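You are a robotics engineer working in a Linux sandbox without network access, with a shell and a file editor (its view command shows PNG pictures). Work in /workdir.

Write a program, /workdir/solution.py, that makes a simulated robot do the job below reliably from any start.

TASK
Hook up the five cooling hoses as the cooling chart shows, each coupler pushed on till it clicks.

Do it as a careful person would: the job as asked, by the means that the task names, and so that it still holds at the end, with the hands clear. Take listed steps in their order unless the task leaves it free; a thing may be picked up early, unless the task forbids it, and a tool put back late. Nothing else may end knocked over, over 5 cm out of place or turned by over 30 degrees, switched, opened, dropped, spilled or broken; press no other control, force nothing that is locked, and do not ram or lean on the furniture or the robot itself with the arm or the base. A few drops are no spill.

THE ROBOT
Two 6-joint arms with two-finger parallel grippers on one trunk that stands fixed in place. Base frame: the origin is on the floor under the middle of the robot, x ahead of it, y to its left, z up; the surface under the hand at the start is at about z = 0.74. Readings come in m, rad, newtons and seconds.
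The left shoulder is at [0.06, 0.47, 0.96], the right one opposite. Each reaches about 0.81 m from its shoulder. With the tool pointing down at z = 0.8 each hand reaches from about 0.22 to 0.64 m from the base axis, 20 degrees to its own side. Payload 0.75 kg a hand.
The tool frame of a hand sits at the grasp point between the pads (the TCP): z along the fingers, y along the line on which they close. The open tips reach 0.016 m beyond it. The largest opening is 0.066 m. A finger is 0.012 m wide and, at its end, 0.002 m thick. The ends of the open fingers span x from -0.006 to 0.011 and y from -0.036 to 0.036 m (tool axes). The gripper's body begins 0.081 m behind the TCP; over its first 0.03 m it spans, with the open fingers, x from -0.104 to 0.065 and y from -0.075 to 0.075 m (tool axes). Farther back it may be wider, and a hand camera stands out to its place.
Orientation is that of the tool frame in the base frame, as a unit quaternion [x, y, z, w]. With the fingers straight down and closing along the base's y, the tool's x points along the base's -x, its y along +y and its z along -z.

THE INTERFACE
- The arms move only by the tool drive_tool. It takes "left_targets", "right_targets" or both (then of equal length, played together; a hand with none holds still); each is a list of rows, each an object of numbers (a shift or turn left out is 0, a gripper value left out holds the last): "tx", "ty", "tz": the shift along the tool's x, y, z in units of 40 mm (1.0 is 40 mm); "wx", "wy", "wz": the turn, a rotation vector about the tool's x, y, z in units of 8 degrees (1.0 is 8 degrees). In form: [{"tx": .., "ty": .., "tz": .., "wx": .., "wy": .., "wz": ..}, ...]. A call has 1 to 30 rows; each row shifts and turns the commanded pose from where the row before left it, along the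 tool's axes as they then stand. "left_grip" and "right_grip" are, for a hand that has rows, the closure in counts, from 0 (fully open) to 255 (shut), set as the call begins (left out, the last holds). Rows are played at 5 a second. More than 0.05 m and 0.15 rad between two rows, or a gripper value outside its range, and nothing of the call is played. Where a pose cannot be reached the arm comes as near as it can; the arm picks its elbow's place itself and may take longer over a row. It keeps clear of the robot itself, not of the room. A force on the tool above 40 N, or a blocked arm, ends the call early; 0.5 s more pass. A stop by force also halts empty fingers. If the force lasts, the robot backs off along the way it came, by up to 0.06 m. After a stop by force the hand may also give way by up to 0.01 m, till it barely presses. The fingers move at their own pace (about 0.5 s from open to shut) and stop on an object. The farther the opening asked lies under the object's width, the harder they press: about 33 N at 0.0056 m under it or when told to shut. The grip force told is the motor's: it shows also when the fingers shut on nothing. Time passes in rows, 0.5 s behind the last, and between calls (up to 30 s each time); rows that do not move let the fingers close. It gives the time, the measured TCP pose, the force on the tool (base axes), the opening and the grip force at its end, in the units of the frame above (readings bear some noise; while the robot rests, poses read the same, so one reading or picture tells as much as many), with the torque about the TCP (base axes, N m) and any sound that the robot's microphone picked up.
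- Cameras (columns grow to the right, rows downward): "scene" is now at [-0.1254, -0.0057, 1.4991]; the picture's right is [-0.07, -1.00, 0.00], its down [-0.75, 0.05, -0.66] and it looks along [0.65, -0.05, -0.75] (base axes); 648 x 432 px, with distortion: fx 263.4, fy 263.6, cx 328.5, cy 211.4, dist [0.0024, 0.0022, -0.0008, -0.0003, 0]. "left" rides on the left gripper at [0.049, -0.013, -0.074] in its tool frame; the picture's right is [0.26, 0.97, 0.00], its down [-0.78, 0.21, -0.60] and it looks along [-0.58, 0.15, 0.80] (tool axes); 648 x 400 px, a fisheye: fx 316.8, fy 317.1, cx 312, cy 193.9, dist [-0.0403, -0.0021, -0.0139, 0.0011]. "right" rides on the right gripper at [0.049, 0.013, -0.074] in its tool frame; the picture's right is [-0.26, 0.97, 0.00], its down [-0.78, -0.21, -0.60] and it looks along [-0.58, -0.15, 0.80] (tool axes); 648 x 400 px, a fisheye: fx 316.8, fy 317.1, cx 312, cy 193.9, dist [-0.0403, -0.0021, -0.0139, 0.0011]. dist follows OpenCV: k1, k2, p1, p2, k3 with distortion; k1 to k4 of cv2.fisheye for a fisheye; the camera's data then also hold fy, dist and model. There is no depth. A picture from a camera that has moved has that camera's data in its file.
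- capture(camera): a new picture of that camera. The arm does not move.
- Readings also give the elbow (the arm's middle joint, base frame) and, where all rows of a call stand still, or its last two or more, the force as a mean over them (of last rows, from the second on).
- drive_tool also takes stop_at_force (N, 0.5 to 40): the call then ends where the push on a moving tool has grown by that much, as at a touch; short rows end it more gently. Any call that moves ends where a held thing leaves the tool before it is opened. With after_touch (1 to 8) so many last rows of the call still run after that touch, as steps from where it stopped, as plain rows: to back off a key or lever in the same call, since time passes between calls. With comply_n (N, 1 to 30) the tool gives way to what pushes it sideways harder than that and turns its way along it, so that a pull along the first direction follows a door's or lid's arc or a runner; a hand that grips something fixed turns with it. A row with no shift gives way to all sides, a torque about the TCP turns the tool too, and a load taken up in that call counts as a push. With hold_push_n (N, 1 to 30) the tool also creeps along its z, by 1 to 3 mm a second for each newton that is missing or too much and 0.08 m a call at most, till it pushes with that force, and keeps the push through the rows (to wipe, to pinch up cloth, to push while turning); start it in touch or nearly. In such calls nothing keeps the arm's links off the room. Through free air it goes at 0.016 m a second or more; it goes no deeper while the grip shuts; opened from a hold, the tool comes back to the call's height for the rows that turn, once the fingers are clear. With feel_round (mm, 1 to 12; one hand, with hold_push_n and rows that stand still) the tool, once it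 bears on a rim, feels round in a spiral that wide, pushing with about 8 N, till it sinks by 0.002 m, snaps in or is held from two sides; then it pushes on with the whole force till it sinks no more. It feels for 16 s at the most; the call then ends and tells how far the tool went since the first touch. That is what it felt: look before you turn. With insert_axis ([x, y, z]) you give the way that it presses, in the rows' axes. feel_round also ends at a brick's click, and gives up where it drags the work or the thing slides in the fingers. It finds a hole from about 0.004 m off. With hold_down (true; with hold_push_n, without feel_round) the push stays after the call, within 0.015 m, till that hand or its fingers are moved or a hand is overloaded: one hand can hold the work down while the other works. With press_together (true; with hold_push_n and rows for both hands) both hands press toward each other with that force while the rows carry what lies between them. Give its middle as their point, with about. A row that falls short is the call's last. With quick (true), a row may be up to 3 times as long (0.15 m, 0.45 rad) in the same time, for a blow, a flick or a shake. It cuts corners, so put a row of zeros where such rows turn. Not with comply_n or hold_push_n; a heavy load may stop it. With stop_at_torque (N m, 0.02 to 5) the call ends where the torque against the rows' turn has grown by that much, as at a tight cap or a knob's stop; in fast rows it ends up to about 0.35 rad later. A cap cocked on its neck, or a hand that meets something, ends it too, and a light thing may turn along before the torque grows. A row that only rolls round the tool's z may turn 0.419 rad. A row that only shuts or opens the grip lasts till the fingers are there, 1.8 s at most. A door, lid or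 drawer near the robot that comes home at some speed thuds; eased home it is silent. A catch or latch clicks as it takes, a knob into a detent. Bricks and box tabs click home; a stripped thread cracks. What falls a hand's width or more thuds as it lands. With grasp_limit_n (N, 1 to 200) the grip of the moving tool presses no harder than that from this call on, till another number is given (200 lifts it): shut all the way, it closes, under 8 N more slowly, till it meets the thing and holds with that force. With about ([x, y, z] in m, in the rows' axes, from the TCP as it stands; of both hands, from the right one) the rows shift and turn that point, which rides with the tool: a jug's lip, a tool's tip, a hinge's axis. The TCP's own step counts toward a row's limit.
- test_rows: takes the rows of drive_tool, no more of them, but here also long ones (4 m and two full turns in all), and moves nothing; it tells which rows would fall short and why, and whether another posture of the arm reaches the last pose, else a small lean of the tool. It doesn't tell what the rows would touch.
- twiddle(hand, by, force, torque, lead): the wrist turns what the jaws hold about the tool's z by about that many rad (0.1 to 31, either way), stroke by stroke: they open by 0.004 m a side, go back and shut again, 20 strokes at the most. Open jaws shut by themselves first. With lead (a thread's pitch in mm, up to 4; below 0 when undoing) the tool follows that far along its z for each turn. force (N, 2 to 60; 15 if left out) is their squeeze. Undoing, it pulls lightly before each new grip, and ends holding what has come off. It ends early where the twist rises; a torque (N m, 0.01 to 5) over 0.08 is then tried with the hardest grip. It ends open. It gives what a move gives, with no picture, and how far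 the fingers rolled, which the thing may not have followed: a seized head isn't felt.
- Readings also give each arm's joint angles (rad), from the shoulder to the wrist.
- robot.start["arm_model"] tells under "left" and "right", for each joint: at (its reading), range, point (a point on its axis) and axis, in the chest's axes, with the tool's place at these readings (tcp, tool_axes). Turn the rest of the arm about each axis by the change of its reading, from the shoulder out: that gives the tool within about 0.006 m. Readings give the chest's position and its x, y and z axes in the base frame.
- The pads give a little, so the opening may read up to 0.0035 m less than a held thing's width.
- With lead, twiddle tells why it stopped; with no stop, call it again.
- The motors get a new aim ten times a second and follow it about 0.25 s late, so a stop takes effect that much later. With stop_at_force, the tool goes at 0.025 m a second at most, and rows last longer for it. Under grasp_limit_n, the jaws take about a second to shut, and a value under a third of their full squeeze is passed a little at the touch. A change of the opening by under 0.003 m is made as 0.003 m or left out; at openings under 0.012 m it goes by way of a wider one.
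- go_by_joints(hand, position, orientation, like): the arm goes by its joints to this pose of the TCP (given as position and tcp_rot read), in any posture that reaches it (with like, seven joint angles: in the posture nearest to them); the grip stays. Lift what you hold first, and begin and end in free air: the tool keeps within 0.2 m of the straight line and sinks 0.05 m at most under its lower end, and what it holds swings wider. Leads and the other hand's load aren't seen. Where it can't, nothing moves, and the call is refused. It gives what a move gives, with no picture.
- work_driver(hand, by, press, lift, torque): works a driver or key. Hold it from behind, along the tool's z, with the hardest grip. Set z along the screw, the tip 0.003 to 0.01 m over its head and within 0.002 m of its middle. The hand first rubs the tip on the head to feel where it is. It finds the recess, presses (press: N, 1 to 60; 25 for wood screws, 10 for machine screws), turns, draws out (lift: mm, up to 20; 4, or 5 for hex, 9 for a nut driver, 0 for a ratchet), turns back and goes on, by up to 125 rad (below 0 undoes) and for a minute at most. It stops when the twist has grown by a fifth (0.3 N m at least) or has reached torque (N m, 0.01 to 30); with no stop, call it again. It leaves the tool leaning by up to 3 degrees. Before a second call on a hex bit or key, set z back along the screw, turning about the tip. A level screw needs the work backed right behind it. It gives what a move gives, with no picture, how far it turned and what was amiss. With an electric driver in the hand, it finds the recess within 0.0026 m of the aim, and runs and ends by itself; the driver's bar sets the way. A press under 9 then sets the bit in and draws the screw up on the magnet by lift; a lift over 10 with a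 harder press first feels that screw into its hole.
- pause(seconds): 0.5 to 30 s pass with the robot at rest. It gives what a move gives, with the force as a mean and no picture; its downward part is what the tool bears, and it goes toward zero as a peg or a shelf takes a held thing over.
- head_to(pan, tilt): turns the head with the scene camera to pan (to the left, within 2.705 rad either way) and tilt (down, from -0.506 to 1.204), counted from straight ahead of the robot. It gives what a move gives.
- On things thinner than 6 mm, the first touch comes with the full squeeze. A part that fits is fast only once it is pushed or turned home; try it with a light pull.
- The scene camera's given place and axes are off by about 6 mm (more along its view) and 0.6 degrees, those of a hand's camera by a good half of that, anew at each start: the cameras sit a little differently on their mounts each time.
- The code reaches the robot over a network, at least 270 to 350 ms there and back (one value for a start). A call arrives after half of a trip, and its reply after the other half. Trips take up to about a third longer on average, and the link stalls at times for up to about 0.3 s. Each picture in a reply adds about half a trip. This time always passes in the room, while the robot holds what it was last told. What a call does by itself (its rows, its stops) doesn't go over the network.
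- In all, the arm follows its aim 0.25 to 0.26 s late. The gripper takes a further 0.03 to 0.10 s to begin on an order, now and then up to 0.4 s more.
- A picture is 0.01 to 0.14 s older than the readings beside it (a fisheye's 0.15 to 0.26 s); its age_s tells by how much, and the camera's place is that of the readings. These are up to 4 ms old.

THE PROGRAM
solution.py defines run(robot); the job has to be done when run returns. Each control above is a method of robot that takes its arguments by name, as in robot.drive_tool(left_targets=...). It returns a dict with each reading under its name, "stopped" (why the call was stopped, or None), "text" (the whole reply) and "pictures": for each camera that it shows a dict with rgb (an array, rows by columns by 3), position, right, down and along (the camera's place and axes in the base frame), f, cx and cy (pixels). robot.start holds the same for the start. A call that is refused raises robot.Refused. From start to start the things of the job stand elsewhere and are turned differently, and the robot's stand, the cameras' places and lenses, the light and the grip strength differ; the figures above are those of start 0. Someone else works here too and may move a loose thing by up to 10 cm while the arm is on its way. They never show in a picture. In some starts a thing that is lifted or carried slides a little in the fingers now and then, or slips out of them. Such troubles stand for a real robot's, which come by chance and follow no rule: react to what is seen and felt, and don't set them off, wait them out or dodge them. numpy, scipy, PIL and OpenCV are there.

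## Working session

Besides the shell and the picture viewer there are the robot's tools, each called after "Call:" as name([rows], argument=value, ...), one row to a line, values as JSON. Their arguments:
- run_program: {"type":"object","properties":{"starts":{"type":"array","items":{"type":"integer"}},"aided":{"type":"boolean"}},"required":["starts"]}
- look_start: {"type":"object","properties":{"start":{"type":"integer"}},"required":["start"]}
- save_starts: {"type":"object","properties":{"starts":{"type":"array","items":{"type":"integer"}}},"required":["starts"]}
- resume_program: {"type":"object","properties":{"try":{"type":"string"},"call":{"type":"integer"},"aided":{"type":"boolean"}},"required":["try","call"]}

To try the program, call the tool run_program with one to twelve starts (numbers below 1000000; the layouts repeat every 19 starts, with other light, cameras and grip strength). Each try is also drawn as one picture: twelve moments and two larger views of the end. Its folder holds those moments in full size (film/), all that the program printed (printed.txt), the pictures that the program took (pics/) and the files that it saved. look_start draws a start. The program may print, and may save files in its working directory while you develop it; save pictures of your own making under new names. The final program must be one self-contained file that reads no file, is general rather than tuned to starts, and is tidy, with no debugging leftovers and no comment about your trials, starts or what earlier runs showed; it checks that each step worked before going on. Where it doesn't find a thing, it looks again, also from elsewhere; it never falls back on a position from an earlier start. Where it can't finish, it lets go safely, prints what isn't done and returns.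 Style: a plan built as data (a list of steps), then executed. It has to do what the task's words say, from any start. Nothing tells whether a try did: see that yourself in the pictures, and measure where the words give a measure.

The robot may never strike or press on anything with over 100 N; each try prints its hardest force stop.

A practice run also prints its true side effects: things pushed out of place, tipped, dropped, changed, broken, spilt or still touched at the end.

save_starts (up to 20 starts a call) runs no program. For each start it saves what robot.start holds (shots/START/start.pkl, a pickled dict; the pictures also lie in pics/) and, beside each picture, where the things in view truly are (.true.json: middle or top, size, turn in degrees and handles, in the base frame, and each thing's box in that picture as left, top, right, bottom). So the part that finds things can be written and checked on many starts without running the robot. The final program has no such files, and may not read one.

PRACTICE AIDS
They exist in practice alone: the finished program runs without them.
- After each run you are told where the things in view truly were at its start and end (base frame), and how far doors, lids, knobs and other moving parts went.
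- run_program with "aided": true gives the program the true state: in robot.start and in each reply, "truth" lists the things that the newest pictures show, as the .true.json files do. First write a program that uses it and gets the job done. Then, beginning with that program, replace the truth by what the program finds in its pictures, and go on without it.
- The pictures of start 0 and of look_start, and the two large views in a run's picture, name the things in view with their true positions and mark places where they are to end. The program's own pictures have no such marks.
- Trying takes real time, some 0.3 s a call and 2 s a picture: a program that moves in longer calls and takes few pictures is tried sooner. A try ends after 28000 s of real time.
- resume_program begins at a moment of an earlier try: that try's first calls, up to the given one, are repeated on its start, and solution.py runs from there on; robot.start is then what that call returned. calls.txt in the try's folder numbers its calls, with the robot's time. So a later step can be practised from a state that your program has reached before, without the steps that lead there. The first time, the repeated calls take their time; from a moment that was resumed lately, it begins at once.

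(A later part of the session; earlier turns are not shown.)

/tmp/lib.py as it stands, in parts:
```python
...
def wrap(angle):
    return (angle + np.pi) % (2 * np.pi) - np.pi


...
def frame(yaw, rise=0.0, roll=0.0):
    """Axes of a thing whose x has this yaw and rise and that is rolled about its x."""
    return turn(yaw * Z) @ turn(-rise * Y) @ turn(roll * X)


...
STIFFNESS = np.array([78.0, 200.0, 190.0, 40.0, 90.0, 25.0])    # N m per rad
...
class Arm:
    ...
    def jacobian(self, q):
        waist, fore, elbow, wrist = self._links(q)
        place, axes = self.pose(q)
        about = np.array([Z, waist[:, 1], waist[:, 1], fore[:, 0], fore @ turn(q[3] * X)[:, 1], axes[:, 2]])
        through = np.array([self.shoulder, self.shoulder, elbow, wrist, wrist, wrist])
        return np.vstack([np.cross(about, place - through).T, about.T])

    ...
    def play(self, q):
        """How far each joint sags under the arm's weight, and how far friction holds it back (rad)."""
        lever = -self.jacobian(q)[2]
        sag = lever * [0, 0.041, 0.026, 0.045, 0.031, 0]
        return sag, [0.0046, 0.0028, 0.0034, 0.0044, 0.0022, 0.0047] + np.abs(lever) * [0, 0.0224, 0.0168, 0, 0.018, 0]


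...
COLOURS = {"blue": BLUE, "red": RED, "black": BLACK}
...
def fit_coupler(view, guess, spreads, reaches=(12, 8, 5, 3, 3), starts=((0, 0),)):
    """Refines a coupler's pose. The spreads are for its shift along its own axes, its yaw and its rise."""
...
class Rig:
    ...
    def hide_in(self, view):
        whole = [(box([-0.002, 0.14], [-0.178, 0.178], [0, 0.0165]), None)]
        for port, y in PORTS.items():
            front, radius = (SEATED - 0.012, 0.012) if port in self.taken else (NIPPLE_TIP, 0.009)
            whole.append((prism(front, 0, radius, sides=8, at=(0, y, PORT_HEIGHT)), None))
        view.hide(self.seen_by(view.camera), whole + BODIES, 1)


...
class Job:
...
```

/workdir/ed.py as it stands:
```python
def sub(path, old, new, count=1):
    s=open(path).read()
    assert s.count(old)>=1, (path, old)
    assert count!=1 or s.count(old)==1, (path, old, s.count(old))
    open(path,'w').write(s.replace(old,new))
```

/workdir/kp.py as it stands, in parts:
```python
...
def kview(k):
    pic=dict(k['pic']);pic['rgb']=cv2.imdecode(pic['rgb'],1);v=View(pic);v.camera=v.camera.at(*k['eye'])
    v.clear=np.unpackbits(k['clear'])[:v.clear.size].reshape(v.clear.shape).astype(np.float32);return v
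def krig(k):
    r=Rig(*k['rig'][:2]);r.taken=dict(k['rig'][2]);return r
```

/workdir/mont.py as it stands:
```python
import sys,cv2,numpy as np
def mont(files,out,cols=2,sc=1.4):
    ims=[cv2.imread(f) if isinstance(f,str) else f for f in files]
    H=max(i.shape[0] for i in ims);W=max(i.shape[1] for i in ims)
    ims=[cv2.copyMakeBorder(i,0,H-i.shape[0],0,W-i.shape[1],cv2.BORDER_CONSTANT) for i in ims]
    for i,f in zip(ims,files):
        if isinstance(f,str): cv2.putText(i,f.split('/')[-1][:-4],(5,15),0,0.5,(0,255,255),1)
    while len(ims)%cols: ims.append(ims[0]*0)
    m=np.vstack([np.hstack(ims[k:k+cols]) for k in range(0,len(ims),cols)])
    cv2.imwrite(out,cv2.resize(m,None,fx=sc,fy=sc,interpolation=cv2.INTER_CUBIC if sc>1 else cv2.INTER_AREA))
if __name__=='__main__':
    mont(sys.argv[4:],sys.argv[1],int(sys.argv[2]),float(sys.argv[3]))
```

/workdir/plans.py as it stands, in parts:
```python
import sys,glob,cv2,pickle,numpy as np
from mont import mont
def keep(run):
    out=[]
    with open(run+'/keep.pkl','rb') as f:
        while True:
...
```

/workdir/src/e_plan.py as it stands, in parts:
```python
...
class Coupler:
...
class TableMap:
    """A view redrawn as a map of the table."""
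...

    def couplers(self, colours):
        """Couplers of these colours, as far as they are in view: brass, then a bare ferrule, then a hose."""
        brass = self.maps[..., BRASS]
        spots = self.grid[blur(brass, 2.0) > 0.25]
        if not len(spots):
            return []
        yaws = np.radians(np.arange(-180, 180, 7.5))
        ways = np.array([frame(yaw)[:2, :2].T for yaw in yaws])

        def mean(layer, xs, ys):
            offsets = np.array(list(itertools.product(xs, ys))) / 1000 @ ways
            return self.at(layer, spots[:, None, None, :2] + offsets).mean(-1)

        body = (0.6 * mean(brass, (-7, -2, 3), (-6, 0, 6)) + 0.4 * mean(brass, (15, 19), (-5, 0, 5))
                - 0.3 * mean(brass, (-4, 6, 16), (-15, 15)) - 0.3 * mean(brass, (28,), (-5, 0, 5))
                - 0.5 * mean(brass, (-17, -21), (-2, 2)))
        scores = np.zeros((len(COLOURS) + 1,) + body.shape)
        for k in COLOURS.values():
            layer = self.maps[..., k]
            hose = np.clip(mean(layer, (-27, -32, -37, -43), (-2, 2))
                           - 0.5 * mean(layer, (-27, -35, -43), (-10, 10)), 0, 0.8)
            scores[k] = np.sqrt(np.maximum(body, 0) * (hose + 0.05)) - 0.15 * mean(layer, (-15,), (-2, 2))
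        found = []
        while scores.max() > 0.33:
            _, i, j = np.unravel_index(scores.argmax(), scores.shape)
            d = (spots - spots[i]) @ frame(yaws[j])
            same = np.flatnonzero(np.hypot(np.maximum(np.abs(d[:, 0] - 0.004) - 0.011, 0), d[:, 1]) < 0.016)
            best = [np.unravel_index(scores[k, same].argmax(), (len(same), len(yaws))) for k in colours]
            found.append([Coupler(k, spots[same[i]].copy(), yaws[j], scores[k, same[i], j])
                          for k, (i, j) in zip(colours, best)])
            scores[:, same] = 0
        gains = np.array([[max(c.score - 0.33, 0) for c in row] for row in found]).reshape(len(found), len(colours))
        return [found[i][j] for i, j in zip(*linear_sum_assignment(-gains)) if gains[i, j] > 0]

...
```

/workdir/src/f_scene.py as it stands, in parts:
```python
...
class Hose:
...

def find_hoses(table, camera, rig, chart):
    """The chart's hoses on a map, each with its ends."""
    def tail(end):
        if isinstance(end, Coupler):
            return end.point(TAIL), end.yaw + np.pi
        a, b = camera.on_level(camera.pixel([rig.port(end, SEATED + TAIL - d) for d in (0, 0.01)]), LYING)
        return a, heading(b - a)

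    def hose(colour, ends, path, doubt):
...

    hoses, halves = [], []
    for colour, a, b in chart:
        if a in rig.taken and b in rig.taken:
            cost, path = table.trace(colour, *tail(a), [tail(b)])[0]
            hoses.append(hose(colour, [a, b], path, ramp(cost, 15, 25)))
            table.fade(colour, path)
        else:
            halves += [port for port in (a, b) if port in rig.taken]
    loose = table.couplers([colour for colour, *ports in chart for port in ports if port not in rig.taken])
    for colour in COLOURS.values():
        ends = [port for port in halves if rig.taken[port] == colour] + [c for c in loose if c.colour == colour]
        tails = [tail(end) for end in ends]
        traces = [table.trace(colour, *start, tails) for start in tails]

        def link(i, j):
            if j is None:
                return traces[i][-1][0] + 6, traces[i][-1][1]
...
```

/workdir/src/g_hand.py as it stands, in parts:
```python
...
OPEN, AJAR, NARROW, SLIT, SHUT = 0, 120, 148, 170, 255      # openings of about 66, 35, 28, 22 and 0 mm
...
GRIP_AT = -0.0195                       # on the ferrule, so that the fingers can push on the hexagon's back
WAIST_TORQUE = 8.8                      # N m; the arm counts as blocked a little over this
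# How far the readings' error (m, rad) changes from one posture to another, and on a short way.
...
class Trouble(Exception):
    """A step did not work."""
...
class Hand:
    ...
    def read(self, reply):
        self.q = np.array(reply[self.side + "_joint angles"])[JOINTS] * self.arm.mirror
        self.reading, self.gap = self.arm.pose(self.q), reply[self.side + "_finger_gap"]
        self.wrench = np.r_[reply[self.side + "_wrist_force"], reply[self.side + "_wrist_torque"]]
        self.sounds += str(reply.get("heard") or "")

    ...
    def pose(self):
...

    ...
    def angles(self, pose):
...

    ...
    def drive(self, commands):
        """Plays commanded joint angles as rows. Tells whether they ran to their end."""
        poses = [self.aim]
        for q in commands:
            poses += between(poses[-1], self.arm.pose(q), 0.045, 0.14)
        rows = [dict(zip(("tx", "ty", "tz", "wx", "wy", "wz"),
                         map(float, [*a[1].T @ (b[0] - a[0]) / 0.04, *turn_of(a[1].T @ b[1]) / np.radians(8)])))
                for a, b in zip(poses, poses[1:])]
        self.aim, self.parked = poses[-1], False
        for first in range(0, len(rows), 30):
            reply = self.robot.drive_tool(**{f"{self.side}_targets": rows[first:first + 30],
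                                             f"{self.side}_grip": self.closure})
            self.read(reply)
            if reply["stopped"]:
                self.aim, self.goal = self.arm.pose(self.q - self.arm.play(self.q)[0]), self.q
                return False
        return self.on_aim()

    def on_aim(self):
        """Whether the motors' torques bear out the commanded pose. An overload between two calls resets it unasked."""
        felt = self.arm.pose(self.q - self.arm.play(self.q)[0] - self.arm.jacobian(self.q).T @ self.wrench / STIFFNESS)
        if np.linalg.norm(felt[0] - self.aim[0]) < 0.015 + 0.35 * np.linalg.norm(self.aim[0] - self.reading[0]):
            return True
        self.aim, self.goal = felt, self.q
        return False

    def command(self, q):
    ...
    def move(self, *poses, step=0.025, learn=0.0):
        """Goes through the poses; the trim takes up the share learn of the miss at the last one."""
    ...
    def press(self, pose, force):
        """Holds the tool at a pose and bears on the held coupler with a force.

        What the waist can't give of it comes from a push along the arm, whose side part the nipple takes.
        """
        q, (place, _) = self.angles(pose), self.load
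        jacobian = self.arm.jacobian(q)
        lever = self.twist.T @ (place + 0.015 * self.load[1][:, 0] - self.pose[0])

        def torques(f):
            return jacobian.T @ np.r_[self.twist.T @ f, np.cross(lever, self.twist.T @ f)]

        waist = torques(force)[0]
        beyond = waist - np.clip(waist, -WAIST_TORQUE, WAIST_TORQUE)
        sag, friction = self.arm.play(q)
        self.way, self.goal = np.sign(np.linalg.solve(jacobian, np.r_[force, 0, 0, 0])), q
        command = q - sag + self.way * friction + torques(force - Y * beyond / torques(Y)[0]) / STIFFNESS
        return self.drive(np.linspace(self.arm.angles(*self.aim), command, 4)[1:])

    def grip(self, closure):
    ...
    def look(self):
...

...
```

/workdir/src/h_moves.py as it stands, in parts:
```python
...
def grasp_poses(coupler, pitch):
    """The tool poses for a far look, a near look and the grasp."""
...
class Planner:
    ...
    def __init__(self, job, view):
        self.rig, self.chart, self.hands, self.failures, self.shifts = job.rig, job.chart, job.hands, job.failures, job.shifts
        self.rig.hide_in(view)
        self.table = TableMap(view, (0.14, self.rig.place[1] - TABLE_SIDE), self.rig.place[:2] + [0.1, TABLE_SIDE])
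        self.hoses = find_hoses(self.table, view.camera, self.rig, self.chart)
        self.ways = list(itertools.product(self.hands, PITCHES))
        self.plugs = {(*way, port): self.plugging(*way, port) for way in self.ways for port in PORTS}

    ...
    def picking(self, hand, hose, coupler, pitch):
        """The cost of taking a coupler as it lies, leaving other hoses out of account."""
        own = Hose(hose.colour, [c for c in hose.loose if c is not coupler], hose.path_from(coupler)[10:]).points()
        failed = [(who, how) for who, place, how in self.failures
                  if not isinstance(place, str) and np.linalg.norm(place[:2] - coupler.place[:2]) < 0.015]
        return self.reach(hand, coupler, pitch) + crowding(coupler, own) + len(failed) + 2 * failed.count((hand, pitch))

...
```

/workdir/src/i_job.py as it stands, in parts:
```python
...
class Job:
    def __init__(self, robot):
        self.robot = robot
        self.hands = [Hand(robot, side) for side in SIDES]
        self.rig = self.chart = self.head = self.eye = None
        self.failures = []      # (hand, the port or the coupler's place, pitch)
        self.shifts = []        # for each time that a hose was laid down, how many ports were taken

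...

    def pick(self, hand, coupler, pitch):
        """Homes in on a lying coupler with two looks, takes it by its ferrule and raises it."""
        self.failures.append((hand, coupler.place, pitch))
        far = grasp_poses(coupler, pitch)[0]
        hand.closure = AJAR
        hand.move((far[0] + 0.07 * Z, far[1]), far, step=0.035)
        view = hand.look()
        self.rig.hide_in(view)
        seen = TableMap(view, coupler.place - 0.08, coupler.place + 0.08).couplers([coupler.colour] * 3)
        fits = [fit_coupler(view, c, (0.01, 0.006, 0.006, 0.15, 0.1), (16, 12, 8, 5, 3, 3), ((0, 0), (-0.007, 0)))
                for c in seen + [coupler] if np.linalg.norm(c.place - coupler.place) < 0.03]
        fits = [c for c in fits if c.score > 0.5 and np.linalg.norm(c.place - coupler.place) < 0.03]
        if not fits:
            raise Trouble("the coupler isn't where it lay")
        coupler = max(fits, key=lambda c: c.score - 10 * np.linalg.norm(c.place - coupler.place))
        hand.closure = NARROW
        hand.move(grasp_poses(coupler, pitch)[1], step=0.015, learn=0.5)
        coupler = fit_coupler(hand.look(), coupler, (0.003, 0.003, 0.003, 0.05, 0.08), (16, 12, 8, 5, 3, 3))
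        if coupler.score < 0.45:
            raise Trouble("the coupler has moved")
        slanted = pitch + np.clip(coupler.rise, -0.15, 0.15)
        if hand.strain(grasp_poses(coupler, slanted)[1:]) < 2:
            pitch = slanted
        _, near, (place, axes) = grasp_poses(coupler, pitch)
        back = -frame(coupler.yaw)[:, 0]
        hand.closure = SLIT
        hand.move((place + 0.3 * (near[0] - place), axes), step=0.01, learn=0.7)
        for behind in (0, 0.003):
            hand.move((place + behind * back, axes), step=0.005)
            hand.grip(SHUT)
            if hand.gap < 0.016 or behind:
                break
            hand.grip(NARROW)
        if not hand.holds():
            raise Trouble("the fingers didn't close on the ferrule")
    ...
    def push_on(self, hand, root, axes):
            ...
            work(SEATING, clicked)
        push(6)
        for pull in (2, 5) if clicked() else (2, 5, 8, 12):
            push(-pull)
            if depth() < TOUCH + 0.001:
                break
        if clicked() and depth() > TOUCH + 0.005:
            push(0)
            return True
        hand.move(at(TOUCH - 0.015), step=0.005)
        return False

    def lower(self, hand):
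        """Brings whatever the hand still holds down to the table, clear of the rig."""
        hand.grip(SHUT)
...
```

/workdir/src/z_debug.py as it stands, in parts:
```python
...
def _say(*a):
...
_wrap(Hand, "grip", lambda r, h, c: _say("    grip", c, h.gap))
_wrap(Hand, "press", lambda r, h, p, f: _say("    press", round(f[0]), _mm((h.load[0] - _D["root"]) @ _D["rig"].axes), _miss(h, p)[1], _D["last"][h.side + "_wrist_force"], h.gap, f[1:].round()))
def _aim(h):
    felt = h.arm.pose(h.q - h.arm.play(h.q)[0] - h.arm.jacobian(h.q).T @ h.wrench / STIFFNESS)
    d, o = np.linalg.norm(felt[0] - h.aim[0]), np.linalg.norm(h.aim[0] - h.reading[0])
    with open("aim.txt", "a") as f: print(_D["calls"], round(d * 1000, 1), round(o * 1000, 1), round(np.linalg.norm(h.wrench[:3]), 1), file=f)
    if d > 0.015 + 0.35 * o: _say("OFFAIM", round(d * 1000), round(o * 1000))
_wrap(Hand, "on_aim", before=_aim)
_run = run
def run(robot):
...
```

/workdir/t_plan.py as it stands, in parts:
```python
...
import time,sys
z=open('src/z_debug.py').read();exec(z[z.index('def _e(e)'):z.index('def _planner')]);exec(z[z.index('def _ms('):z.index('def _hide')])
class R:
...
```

View /workdir/v/m.png

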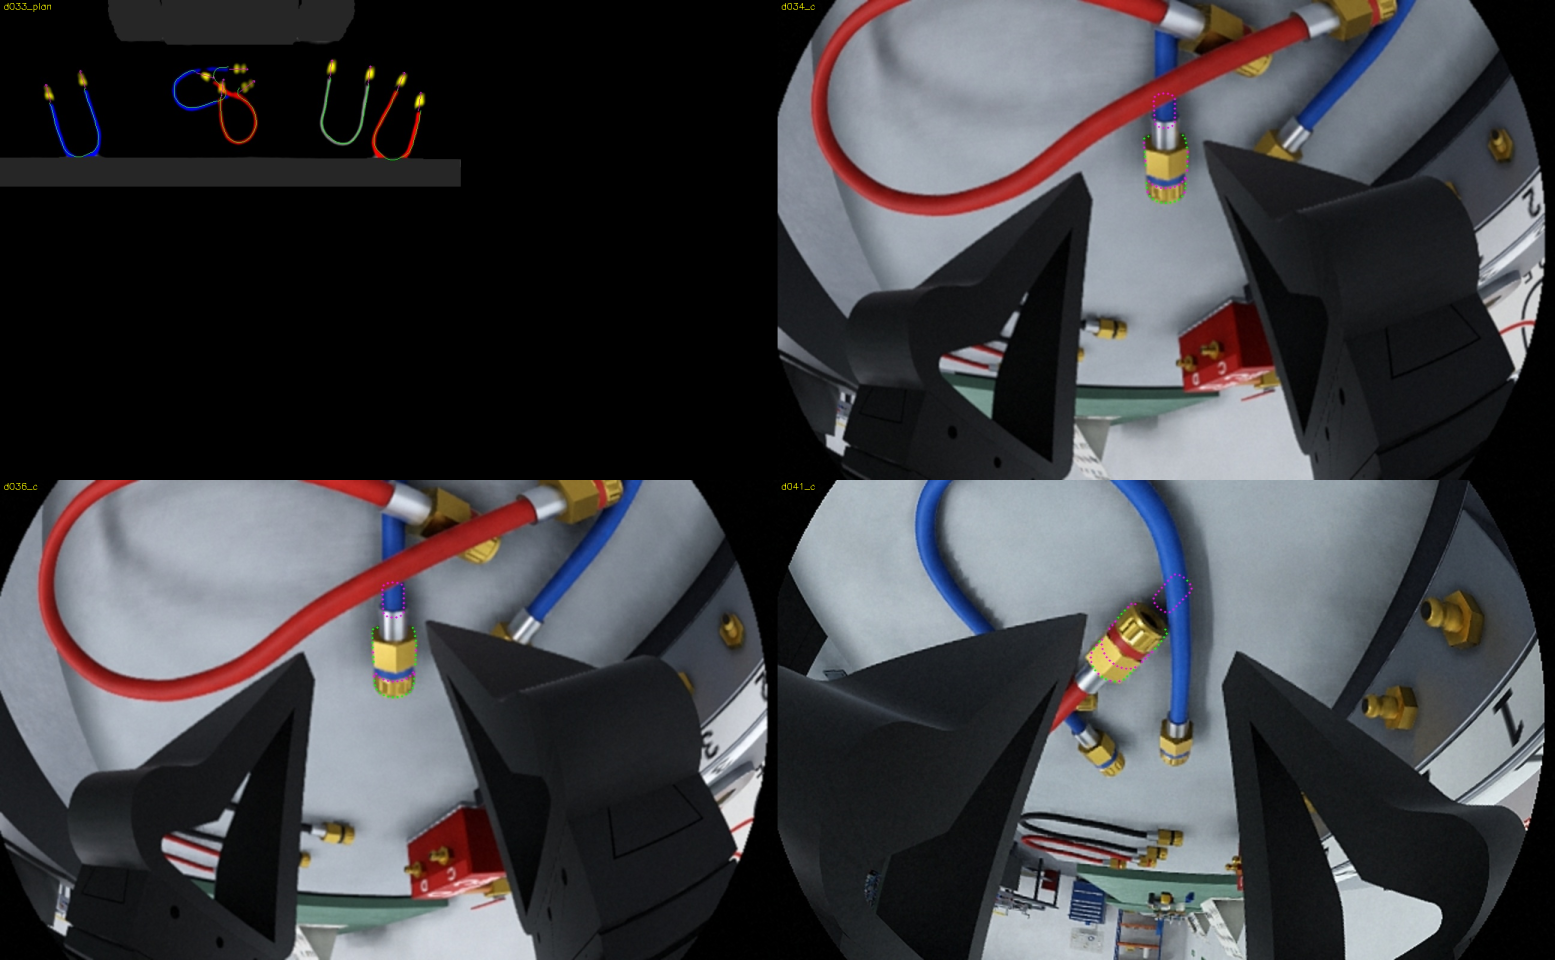

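```bash
cd /workdir && cat > /tmp/e1.py <<'EOF'
from ed import sub
g='src/g_hand.py'
sub(g,'''        return self.on_aim()

    def on_aim(self):
        """Whether the motors' torques bear out the commanded pose. An overload between two calls resets it unasked."""
        felt = self.arm.pose(self.q - self.arm.play(self.q)[0] - self.arm.jacobian(self.q).T @ self.wrench / STIFFNESS)
        if np.linalg.norm(felt[0] - self.aim[0]) < 0.015 + 0.35 * np.linalg.norm(self.aim[0] - self.reading[0]):
            return True
        self.aim, self.goal = felt, self.q
        return False
''','''        return True

    def slack(self):
        """The commanded pose at which the arm would stay where it is."""
        return self.arm.pose(self.q - self.arm.play(self.q)[0])
''')
sub(g,'''                self.aim, self.goal = self.arm.pose(self.q - self.arm.play(self.q)[0]), self.q
''','''                self.aim, self.goal = self.slack(), self.q
''')
sub(g,'''        self.wrench = np.r_[reply[self.side + "_wrist_force"], reply[self.side + "_wrist_torque"]]
''','''        self.force = np.array(reply[self.side + "_wrist_force"])
''')
sub(g,'''        """Holds the tool at a pose and bears on the held coupler with a force.

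        What the waist can't give of it comes from a push along the arm, whose side part the nipple takes.
        """''','''        """Holds the tool at a pose and bears on the held coupler with a force. Tells whether no overload ended that.

        What the waist can't give of it comes from a push along the arm, whose side part the nipple takes.
        An overload between two calls isn't reported; it shows in that the arm has gone slack.
        """''')
sub(g,'''        return self.drive(np.linspace(self.arm.angles(*self.aim), command, 4)[1:])
''','''        aim, slack, at_limit = self.aim, self.slack(), np.linalg.norm(self.force) > OVERLOAD - 3
        if not self.drive(np.linspace(self.arm.angles(*aim), command, 4)[1:]):
            return False
        if at_limit and self.force[0] + force[0] > 9:
            onto = slack[1] @ aim[1].T
            self.aim = slack[0] + onto @ (self.aim[0] - aim[0]), onto @ self.aim[1]
            return False
        return True
''')
sub(g,'''WAIST_TORQUE = 8.8 ''','''OVERLOAD = 40.0                         # N; the robot stops pushing where it reads this
WAIST_TORQUE = 8.8 ''')

e='src/e_plan.py'
sub(e,'''    def couplers(self, colours):
        """Couplers of these colours, as far as they are in view: brass, then a bare ferrule, then a hose."""
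''','''    def couplers(self, colours, sightings=()):
        """Couplers of these colours, as far as they are in view: brass, then a bare ferrule, then a hose.

        Sightings are couplers that were seen from near by; they stand if there is brass at their place.
        """
''')
sub(e,'''        body = (0.6''','''        def covered(place, yaw):
            d = (spots - place) @ frame(yaw)
            return np.flatnonzero(np.hypot(np.maximum(np.abs(d[:, 0] - 0.004) - 0.011, 0), d[:, 1]) < 0.016)

        body = (0.6''')
sub(e,'''        found = []
        while scores.max() > 0.33:
            _, i, j = np.unravel_index(scores.argmax(), scores.shape)
            d = (spots - spots[i]) @ frame(yaws[j])
            same = np.flatnonzero(np.hypot(np.maximum(np.abs(d[:, 0] - 0.004) - 0.011, 0), d[:, 1]) < 0.016)
''','''        found = []
        for c in reversed(sightings):
            same = covered(c.place, c.yaw)
            if len(same) and scores[:, same].any(axis=(0, 2)).mean() > 0.5:
                found.append([Coupler(k, c.place, c.yaw, 2.0 * (k == c.colour)) for k in colours])
                scores[:, same] = 0
        while scores.max() > 0.33:
            _, i, j = np.unravel_index(scores.argmax(), scores.shape)
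            same = covered(spots[i], yaws[j])
''')
f='src/f_scene.py'
sub(f,'def find_hoses(table, camera, rig, chart):','def find_hoses(table, camera, rig, chart, sightings):')
sub(f,'if port not in rig.taken])','if port not in rig.taken], sightings)')
h='src/h_moves.py'
sub(h,'self.rig, self.chart)\n        self.ways','self.rig, self.chart, job.sightings)\n        self.ways')
sub(h,'+ len(failed) + 2 * failed.count((hand, pitch))','+ len(failed) ** 2 + 2 * failed.count((hand, pitch))')
j='src/i_job.py'
sub(j,'''        self.shifts = []    ''','''        self.sightings = []     # couplers that looked different from near by, since anything was last moved
        self.shifts = []    ''')
sub(j,'''    def pick(self, hand, coupler, pitch):
        """Homes in on a lying coupler with two looks, takes it by its ferrule and raises it."""
        self.failures.append((hand, coupler.place, pitch))
        far = grasp_poses(coupler, pitch)[0]
        hand.closure = AJAR
        hand.move((far[0] + 0.07 * Z, far[1]), far, step=0.035)
        view = hand.look()
        self.rig.hide_in(view)
        seen = TableMap(view, coupler.place - 0.08, coupler.place + 0.08).couplers([coupler.colour] * 3)
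        fits = [fit_coupler(view, c, (0.01, 0.006, 0.006, 0.15, 0.1), (16, 12, 8, 5, 3, 3), ((0, 0), (-0.007, 0)))
                for c in seen + [coupler] if np.linalg.norm(c.place - coupler.place) < 0.03]
        fits = [c for c in fits if c.score > 0.5 and np.linalg.norm(c.place - coupler.place) < 0.03]
        if not fits:
            raise Trouble("the coupler isn't where it lay")
        coupler = max(fits, key=lambda c: c.score - 10 * np.linalg.norm(c.place - coupler.place))
        hand.closure = NARROW
''','''    def recognise(self, view, coupler):
        """A lying coupler as a hand's view shows it."""
        def off(c):
            return np.linalg.norm(c.place - coupler.place)

        self.rig.hide_in(view)
        seen = TableMap(view, coupler.place - 0.08, coupler.place + 0.08).couplers([*COLOURS.values()] * 3)
        fits = [fit_coupler(view, c, (0.01, 0.006, 0.006, 0.15, 0.1), (16, 12, 8, 5, 3, 3), ((0, 0), (-0.007, 0)))
                for c in seen + [coupler] if off(c) < 0.03]
        found = max((c for c in fits if c.score > 0.5 and off(c) < 0.03), key=lambda c: c.score - 10 * off(c), default=None)
        if not found:
            raise Trouble("the coupler isn't where it lay")
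        if found.colour != coupler.colour or abs(wrap(found.yaw - coupler.yaw)) > 0.5:
            self.sightings.append(found)
            raise Trouble("the coupler looks different from near by")
        return found

    def pick(self, hand, coupler, pitch):
        """Homes in on a lying coupler with two looks, takes it by its ferrule and raises it."""
        self.failures.append((hand, coupler.place, pitch))
        far = grasp_poses(coupler, pitch)[0]
        hand.closure = AJAR
        hand.move((far[0] + 0.07 * Z, far[1]), far, step=0.035)
        coupler = self.recognise(hand.look(), coupler)
        hand.closure = NARROW
''')
sub(j,'''        hand.closure = SLIT
''','''        hand.closure, self.sightings = SLIT, []
''')
z='src/z_debug.py'
s=open(z).read()
i=s.index('def _aim(h):'); k=s.index('_run = run')
s=s[:i]+'''_print = print
def print(*a, **k):
    if "file" in k: return _print(*a, **k)
    _say("PRINT", *a)
    if str(a[0])[:3] in ("All", "Not", "Tra") or len(str(a[0])) > 300: _print(*a)
'''+s[k:]
s=s.replace('_say("    press", round(f[0])','_say("    press" if r else "    press OVER", round(f[0])')
open(z,'w').write(s)
EOF
python3 /tmp/e1.py && ./build.sh && cat kp.py t_survey.py | head -80
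```

```text
1778 solution.py
import glob,pickle,cv2,numpy as np
from plans import keep
def kview(k):
    pic=dict(k['pic']);pic['rgb']=cv2.imdecode(pic['rgb'],1);v=View(pic);v.camera=v.camera.at(*k['eye'])
    v.clear=np.unpackbits(k['clear'])[:v.clear.size].reshape(v.clear.shape).astype(np.float32);return v
def krig(k):
    r=Rig(*k['rig'][:2]);r.taken=dict(k['rig'][2]);return r
exec(open('dev.py').read());exec(open('kp.py').read().split('keep\n')[1])
from plans import keep
import sys
chart=[(1, 'A', '3'), (1, 'B', '1'), (3, '2', '5'), (2, '4', 'D'), (2, '6', 'C')]
def _e(e): return e if not isinstance(e, Coupler) else (*(e.place[:2] * 1000).round().astype(int).tolist(), int(np.degrees(e.yaw)))
def _hs(hoses): return " ".join(f"{'?brk'[h.colour]}{[_e(e) for e in h.ends]}{'' if h.doubt < .01 else round(float(h.doubt), 2)}".replace(" ", "") for h in hoses)
n=0
for d in sorted(sum([glob.glob(a) for a in sys.argv[1:]],[])):
    old={int(l.split(']')[0].split('p')[-1]):l.split('survey ')[1].strip() for l in open(d+'/dbg.txt') if 'survey' in l}
    for k in [k for k in keep(d) if k['name']=='scene'][:26]:
        if not k['rig'][2] or k['n'] not in old: continue
        v=kview(k);rig=krig(k);rig.hide_in(v)
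        table=TableMap(v, (0.14, rig.place[1] - TABLE_SIDE), rig.place[:2] + [0.1, TABLE_SIDE])
        H=find_hoses(table,v.camera,rig,chart);new=_hs(H);n+=1
        if 'None' in new or 'None' in old[k['n']] or any(h.ports and h.doubt>.1 for h in H): print(d,k['n'],'\n  old',old[k['n']],'\n  new',new,flush=True)
print(n)
```

```bash
cd /workdir && cat dev.py && cat > t_recog.py <<'EOF'
exec(open('dev.py').read());exec(open('kp.py').read().split('keep\n')[1])
from plans import keep
import sys,types,re
n=bad=0
for d in sorted(sum([glob.glob(a) for a in sys.argv[1:]],[])):
    firsts={int(l.split(']')[0].split('p')[-1])+1 for l in open(d+'/dbg.txt') if 'MOVE' in l and 'pick' in l}
    ks=list(keep(d));rig=None
    groups={}
    for k in ks:
        if k['name']=='scene': rig=krig(k)
        if k['name']=='coupler' and k['n'] in firsts: groups.setdefault(k['n'],[]).append((k,rig))
    for nn,g in list(groups.items())[:22]:
        k,rig=g[-1];c=Coupler(**k['guess']);v=kview(k)
        old=max((Coupler(**a['found']) for a,_ in g),key=lambda f:f.score-10*np.linalg.norm(f.place-c.place))
        job=types.SimpleNamespace(rig=rig,sightings=[])
        try: f=Job.recognise(job,v,c);msg=''
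        except Trouble as e: f=None;msg=str(e)
        n+=1
        if f is None or np.linalg.norm(f.place-old.place)>.002:
            bad+=1;print(d,nn,msg,'old',old.place.round(3),round(old.score,2),old.colour,'new',f and (f.place.round(3),round(f.score,2)),[(s.colour,s.place.round(3),round(s.yaw,2),round(s.score,2)) for s in job.sightings],round(c.yaw,2),flush=True)
print(n,bad)
EOF
(timeout 560 python3 t_recog.py "runs/023_start*" > /tmp/r1.txt 2>&1 &) ; timeout 500 python3 t_recog.py runs/025_start21 runs/025_start34 | cut -c1-250 | head -40; sleep 20; cat /tmp/r1.txt | cut -c1-250
```

```text
import glob,pickle
src=''.join(open(f).read() for f in sorted(glob.glob('/workdir/src/[a-y]_*.py')) if 'hand0' not in f)
open('/tmp/lib.py','w').write(src)
exec(compile(src,'/tmp/lib.py','exec'))
from mont import mont
from zoom import zoom
np.set_printoptions(suppress=True,linewidth=170,precision=4)
def rpose(r,s): return np.array(r[s+'_position']),Rotation.from_quat(r[s+'_tcp_rot']).as_matrix()
def draw(view,camera,ol,sc=3,roi=None,im=None):
    im=np.asarray(view.camera.picture['rgb'])[...,::-1].copy()
    px,n=normals(camera,ol[0],ol[1])
    off,st,cl=view.edges(px,n,ol[2],2.5)
    if roi is None: roi=(0,0,im.shape[1],im.shape[0])
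    if np.isscalar(roi):
        c=np.median(px,0).astype(int);x0=int(np.clip(c[0]-roi,0,im.shape[1]-2*roi));y0=int(np.clip(c[1]-roi,0,im.shape[0]-2*roi));roi=(x0,y0,x0+2*roi,y0+2*roi)
    im=zoom(im,*roi,sc,0,1.3)
    for p,o,s,c in zip(px,off,st,cl):
        q=((p-roi[:2]+.5)*sc-.5)
        cv2.circle(im,tuple(np.round(q*8).astype(int).tolist()),10,(255,255,0) if not c else (0,255,0) if s>.5 and abs(o)<1.2 else (255,0,255),-1,cv2.LINE_AA,3)
    return im
def drawplan(P,hoses,sc=1.5):
    m=np.clip(P.maps[...,[1,0,2]]+P.maps[...,[0]]*[0,0,1]+P.maps[...,[3]]*.6+~P.clear[...,None]*.15,0,1)
    im=cv2.resize((m[::-1,::-1]*255).astype(np.uint8),None,fx=sc,fy=sc);H,W=P.clear.shape
    f=lambda p:np.round((np.array([W,H])-.5-((np.asarray(p)[...,:2]-P.low)/CELL)[...,::-1])*sc-.5).astype(np.int32)
    for h in hoses:
        cv2.polylines(im,[f(h.path)],False,(0,255,0),1)
        for e in h.ends:
            if isinstance(e,Coupler): cv2.arrowedLine(im,tuple(f(e.point(TAIL)).tolist()),tuple(f(e.point(.03)).tolist()),(255,0,255),1)
    return im
runs/025_start21 34 the coupler looks different from near by old [ 0.414 -0.083  0.751] 0.44 2 new None [(1, array([ 0.415, -0.084,  0.749]), np.float64(-1.14), np.float64(0.79))] -0.92
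runs/025_start21 36 the coupler looks different from near by old [ 0.414 -0.082  0.752] 0.47 2 new None [(1, array([ 0.415, -0.082,  0.751]), np.float64(-1.13), np.float64(0.81))] -0.92
runs/025_start21 39 the coupler isn't where it lay old [ 0.414 -0.083  0.752] 0.49 2 new None [] -1.05
runs/025_start21 41 the coupler looks different from near by old [0.446 0.033 0.751] 0.4 1 new None [(2, array([0.438, 0.021, 0.75 ]), np.float64(0.89), np.float64(0.72))] -1.83
runs/025_start21 44 the coupler looks different from near by old [0.445 0.034 0.751] 0.32 1 new None [(2, array([0.437, 0.022, 0.75 ]), np.float64(0.86), np.float64(0.73))] -1.83
runs/025_start21 46 the coupler looks different from near by old [0.447 0.031 0.751] 0.44 1 new None [(2, array([0.439, 0.02 , 0.75 ]), np.float64(0.85), np.float64(0.75))] -1.83
runs/025_start21 48 the coupler looks different from near by old [0.447 0.031 0.75 ] 0.42 1 new None [(2, array([0.44 , 0.021, 0.75 ]), np.float64(0.84), np.float64(0.7))] -1.83
runs/025_start21 50 the coupler looks different from near by old [0.448 0.029 0.749] 0.37 1 new None [(2, array([0.44 , 0.021, 0.752]), np.float64(0.83), np.float64(0.75))] -1.83
runs/025_start21 52 the coupler looks different from near by old [0.446 0.03  0.75 ] 0.36 1 new None [(2, array([0.439, 0.02 , 0.75 ]), np.float64(0.85), np.float64(0.72))] -1.83
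runs/025_start21 54 the coupler looks different from near by old [0.447 0.033 0.752] 0.41 1 new None [(2, array([0.438, 0.02 , 0.75 ]), np.float64(0.85), np.float64(0.69))] -1.83
runs/025_start21 56 the coupler looks different from near by old [0.446 0.03  0.75 ] 0.39 1 new None [(2, array([0.438, 0.02 , 0.75 ]), np.float64(0.84), np.float64(0.73))] -1.83
runs/025_start21 58 the coupler looks different from near by old [0.447 0.031 0.749] 0.4 1 new None [(2, array([0.439, 0.022, 0.751]), np.float64(0.83), np.float64(0.75))] -1.83
runs/025_start21 60 the coupler looks different from near by old [0.446 0.03  0.75 ] 0.38 1 new None [(2, array([0.439, 0.019, 0.749]), np.float64(0.9), np.float64(0.63))] -1.83
runs/025_start34 45 the coupler isn't where it lay old [ 0.425 -0.101  0.748] 0.42 2 new None [] 0.65
runs/025_start34 47 the coupler looks different from near by old [ 0.393 -0.047  0.749] 0.4 2 new None [(3, array([ 0.395, -0.047,  0.748]), np.float64(0.28), np.float64(0.7))] 0.26
runs/025_start34 49 the coupler isn't where it lay old [ 0.424 -0.099  0.748] 0.46 2 new None [] 0.65
runs/025_start34 51 the coupler looks different from near by old [ 0.382 -0.031  0.751] 0.66 2 new None [(3, array([ 0.395, -0.048,  0.748]), np.float64(0.27), np.float64(0.67))] 0.26
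runs/025_start34 54 the coupler looks different from near by old [ 0.392 -0.047  0.75 ] 0.5 2 new None [(3, array([ 0.392, -0.047,  0.75 ]), np.float64(0.31), np.float64(0.76))] 0.26
runs/025_start34 57 the coupler looks different from near by old [ 0.415 -0.059  0.749] 0.46 2 new None [(3, array([ 0.414, -0.059,  0.75 ]), np.float64(0.18), np.float64(0.8))] 0.26
runs/025_start34 59 the coupler looks different from near by old [ 0.417 -0.061  0.748] 0.48 2 new None [(3, array([ 0.415, -0.061,  0.75 ]), np.float64(0.18), np.float64(0.83))] 0.26
runs/025_start34 61 the coupler looks different from near by old [ 0.417 -0.057  0.748] 0.35 2 new None [(3, array([ 0.413, -0.058,  0.751]), np.float64(0.18), np.float64(0.79))] 0.26
44 21
runs/023_start10 54 the coupler looks different from near by old [ 0.503 -0.21   0.748] 0.65 2 new None [(2, array([ 0.503, -0.21 ,  0.748]), np.float64(-0.74), np.float64(0.65))] 0.26
runs/023_start6 48 the coupler looks different from near by old [ 0.392 -0.193  0.749] 0.71 2 new None [(2, array([ 0.392, -0.193,  0.749]), np.float64(0.74), np.float64(0.71))] -2.75
```

Call:
run_program(starts=[40,43], aided=true)

```text
start 40: the program ran to its end; ended at 801 s after 456 calls; force stops 1, the hardest at 40 N; side effects: none; picture: runs/026_start40/film.png
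truly, at the start (base frame, m): blue hose middle [0.323, 0.318, 0.746]; blue hose coupler middle [0.449, 0.319, 0.75], turned -115.0 degrees; blue hose coupler middle [0.404, 0.221, 0.75], turned -115.0 degrees; blue hose middle [0.327, -0.02, 0.749]; blue hose coupler middle [0.446, -0.014, 0.75], turned -113.0 degrees; blue hose coupler middle [0.427, -0.09, 0.75], turned -102.0 degrees; black hose middle [0.337, -0.364, 0.746]; black hose coupler middle [0.458, -0.33, 0.75], turned -99.0 degrees; black hose coupler middle [0.44, -0.436, 0.75], turned -99.0 degrees; red hose middle [0.358, -0.006, 0.746]; red hose coupler middle [0.466, 0.058, 0.75], turned -84.0 degrees; red hose coupler middle [0.477, -0.049, 0.75], turned -84.0 degrees; red hose middle [0.378, -0.179, 0.746]; red hose coupler middle [0.504, -0.173, 0.75], turned -113.0 degrees; red hose coupler middle [0.463, -0.272, 0.75], turned -113.0 degrees
truly, at the end (base frame, m): blue hose middle [0.425, 0.099, 0.773]; blue hose coupler middle [0.525, 0.225, 0.785], turned -88.0 degrees; blue hose coupler middle [0.526, -0.025, 0.786], turned -91.0 degrees; blue hose middle [0.411, 0.127, 0.776]; blue hose coupler middle [0.525, 0.175, 0.786], turned -91.0 degrees; blue hose coupler middle [0.526, 0.075, 0.786], turned -90.0 degrees; black hose middle [0.415, -0.05, 0.766]; black hose coupler middle [0.525, 0.025, 0.785], turned -90.0 degrees; black hose coupler middle [0.526, -0.125, 0.785], turned -89.0 degrees; red hose middle [0.413, -0.225, 0.765]; red hose coupler middle [0.525, -0.175, 0.786], turned -90.0 degrees; red hose coupler middle [0.525, -0.275, 0.785], turned -90.0 degrees; red hose middle [0.425, -0.2, 0.775]; red hose coupler middle [0.525, -0.075, 0.786], turned -89.0 degrees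; red hose coupler middle [0.525, -0.325, 0.785], turned -91.0 degrees
All five hoses are hooked up as the chart shows.

start 43: the program ran to its end; ended at 856 s after 465 calls; force stops 0; side effects: none; picture: runs/026_start43/film.png
truly, at the start (base frame, m): blue hose middle [0.411, 0.326, 0.746]; blue hose coupler middle [0.537, 0.307, 0.75], turned -124.0 degrees; blue hose coupler middle [0.477, 0.217, 0.75], turned -124.0 degrees; blue hose middle [0.37, -0.109, 0.746]; blue hose coupler middle [0.497, -0.093, 0.75], turned -109.0 degrees; blue hose coupler middle [0.461, -0.195, 0.75], turned -107.0 degrees; black hose middle [0.283, -0.32, 0.746]; black hose coupler middle [0.408, -0.303, 0.75], turned -107.0 degrees; black hose coupler middle [0.376, -0.406, 0.75], turned -107.0 degrees; red hose middle [0.313, 0.094, 0.746]; red hose coupler middle [0.423, 0.157, 0.75], turned -86.0 degrees; red hose coupler middle [0.431, 0.049, 0.75], turned -86.0 degrees; red hose middle [0.322, -0.174, 0.749]; red hose coupler middle [0.445, -0.143, 0.75], turned -101.0 degrees; red hose coupler middle [0.423, -0.249, 0.75], turned -102.0 degrees
truly, at the end (base frame, m): blue hose middle [0.425, 0.1, 0.778]; blue hose coupler middle [0.526, 0.225, 0.785], turned -90.0 degrees; blue hose coupler middle [0.526, -0.025, 0.786], turned -90.0 degrees; blue hose middle [0.413, 0.125, 0.767]; blue hose coupler middle [0.526, 0.175, 0.785], turned -90.0 degrees; blue hose coupler middle [0.526, 0.075, 0.786], turned -90.0 degrees; black hose middle [0.415, -0.051, 0.766]; black hose coupler middle [0.525, 0.024, 0.786], turned -89.0 degrees; black hose coupler middle [0.526, -0.125, 0.785], turned -89.0 degrees; red hose middle [0.425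, -0.201, 0.776]; red hose coupler middle [0.526, -0.075, 0.786], turned -89.0 degrees; red hose coupler middle [0.526, -0.325, 0.785], turned -90.0 degrees; red hose middle [0.413, -0.225, 0.766]; red hose coupler middle [0.526, -0.175, 0.785], turned -89.0 degrees; red hose coupler middle [0.525, -0.275, 0.786], turned -90.0 degrees
All five hoses are hooked up as the chart shows.
```

```bash
cd /workdir && cp -r src src_v4 && cp solution.py /tmp/solution_v4.py; tail -2 /tmp/r1.txt | cut -c1-200; for s in 40 43; do grep -E "MOVE|TROUBLE|STOPPED|pushed F|end,|OVER|PRINT" runs/026_start$s/dbg.txt | cut -c1-200; done
```

```text
runs/023_start6 48 the coupler looks different from near by old [ 0.392 -0.193  0.749] 0.71 2 new None [(2, array([ 0.392, -0.193,  0.749]), np.float64(0.74), np.float64(0.71))] -2.75
177 2
[21 35s p6] MOVE 0 30.1 right pick:(528,-170,-22),10 lift: let_down:(408,-614,-18) put_down:(448,-509,0)
[44 90s p9] MOVE 1 25.4 left pick:(470,-10,-22),10 lift: let_down:(409,406,-18) put_down:(449,511,0)
[67 147s p12] MOVE 2 18.5 right pick:(500,-42,0),20 lift: let_down:(463,-149,20) plug:C
[108 223s p17] MOVE 2 0.1 right pick:(450,-148,29),20 plug:6
[145 280s p22] MOVE 2 18.0 right pick:(480,-324,-7),20 lift: let_down:(438,-89,-20) plug:2
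[187 358s p27] MOVE 2 0.0 right pick:(438,-84,-29),20 plug:5
[222 411s p32] MOVE 2 13.1 left pick:(472,324,-22),15 lift: let_down:(464,111,-20) plug:A
[254 471s p36] STOPPED stopped in row 3 (left hand): the force on the tool passed its limit at 40 N (the readings are from after the stop); the commanded pose is now the measured one
[254 471s p36]     press OVER 22 [-31.5, 0.5, 1.4] [0.7, 0.2, -0.9] [2.8, -2.3, 2.8] 0.011 [-0.  0.]
[266 488s p37] MOVE 2 3.6 left pick:(452,118,-22),20 plug:3
[302 543s p42] MOVE 2 11.6 left pick:(452,510,-14),15 lift: let_down:(464,101,-13) plug:B
[344 618s p47] MOVE 2 0.1 left pick:(464,82,-14),20 plug:1
[380 674s p52] MOVE 2 5.7 right pick:(446,-514,-22),15 lift: let_down:(463,-269,-34) plug:4
[421 748s p57] MOVE 2 0.0 right pick:(438,-242,-29),20 plug:D
[456 800s p62] PRINT All five hoses are hooked up as the chart shows.
[456 800s p62] end, cpu 63
[21 37s p6] MOVE 0 40.5 left pick:(450,52,0),25 lift: let_down:(403,134,18) put_down:(443,29,0)
[42 86s p9] MOVE 1 36.8 right pick:(446,36,14),15 lift: let_down:(404,-496,18) put_down:(444,-601,0)
[64 145s p12] MOVE 2 28.9 right pick:(480,-192,-14),20 lift: let_down:(403,14,18) put_down:(443,-91,0)
[86 197s p15] MOVE 3 21.7 left pick:(398,10,14),20 lift: let_down:(433,99,-13) plug:B
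[125 272s p20] MOVE 3 0.1 left pick:(444,74,-29),20 plug:1
[161 330s p25] MOVE 3 19.5 right pick:(490,-152,-29),20 lift: let_down:(459,-291,-20) plug:6
[201 402s p30] MOVE 3 0.0 right pick:(470,-278,-22),20 plug:C
[236 456s p35] MOVE 3 16.8 right pick:(394,-404,-22),20 lift: let_down:(433,-1,20) plug:5
[277 534s p40] MOVE 3 5.5 right pick:(410,-10,45),20 plug:2
[314 594s p45] MOVE 3 10.3 left pick:(552,308,-29),20 lift: let_down:(433,129,-17) plug:A
[354 666s p50] MOVE 3 4.1 left pick:(404,112,-37),20 plug:3
[390 725s p55] MOVE 3 3.4 right pick:(446,-610,14),20 lift: let_down:(458,-241,13) plug:D
[429 797s p60] MOVE 3 0.7 right pick:(436,-226,22),20 plug:4
[465 855s p65] PRINT All five hoses are hooked up as the chart shows.
[465 855s p65] end, cpu 70
```

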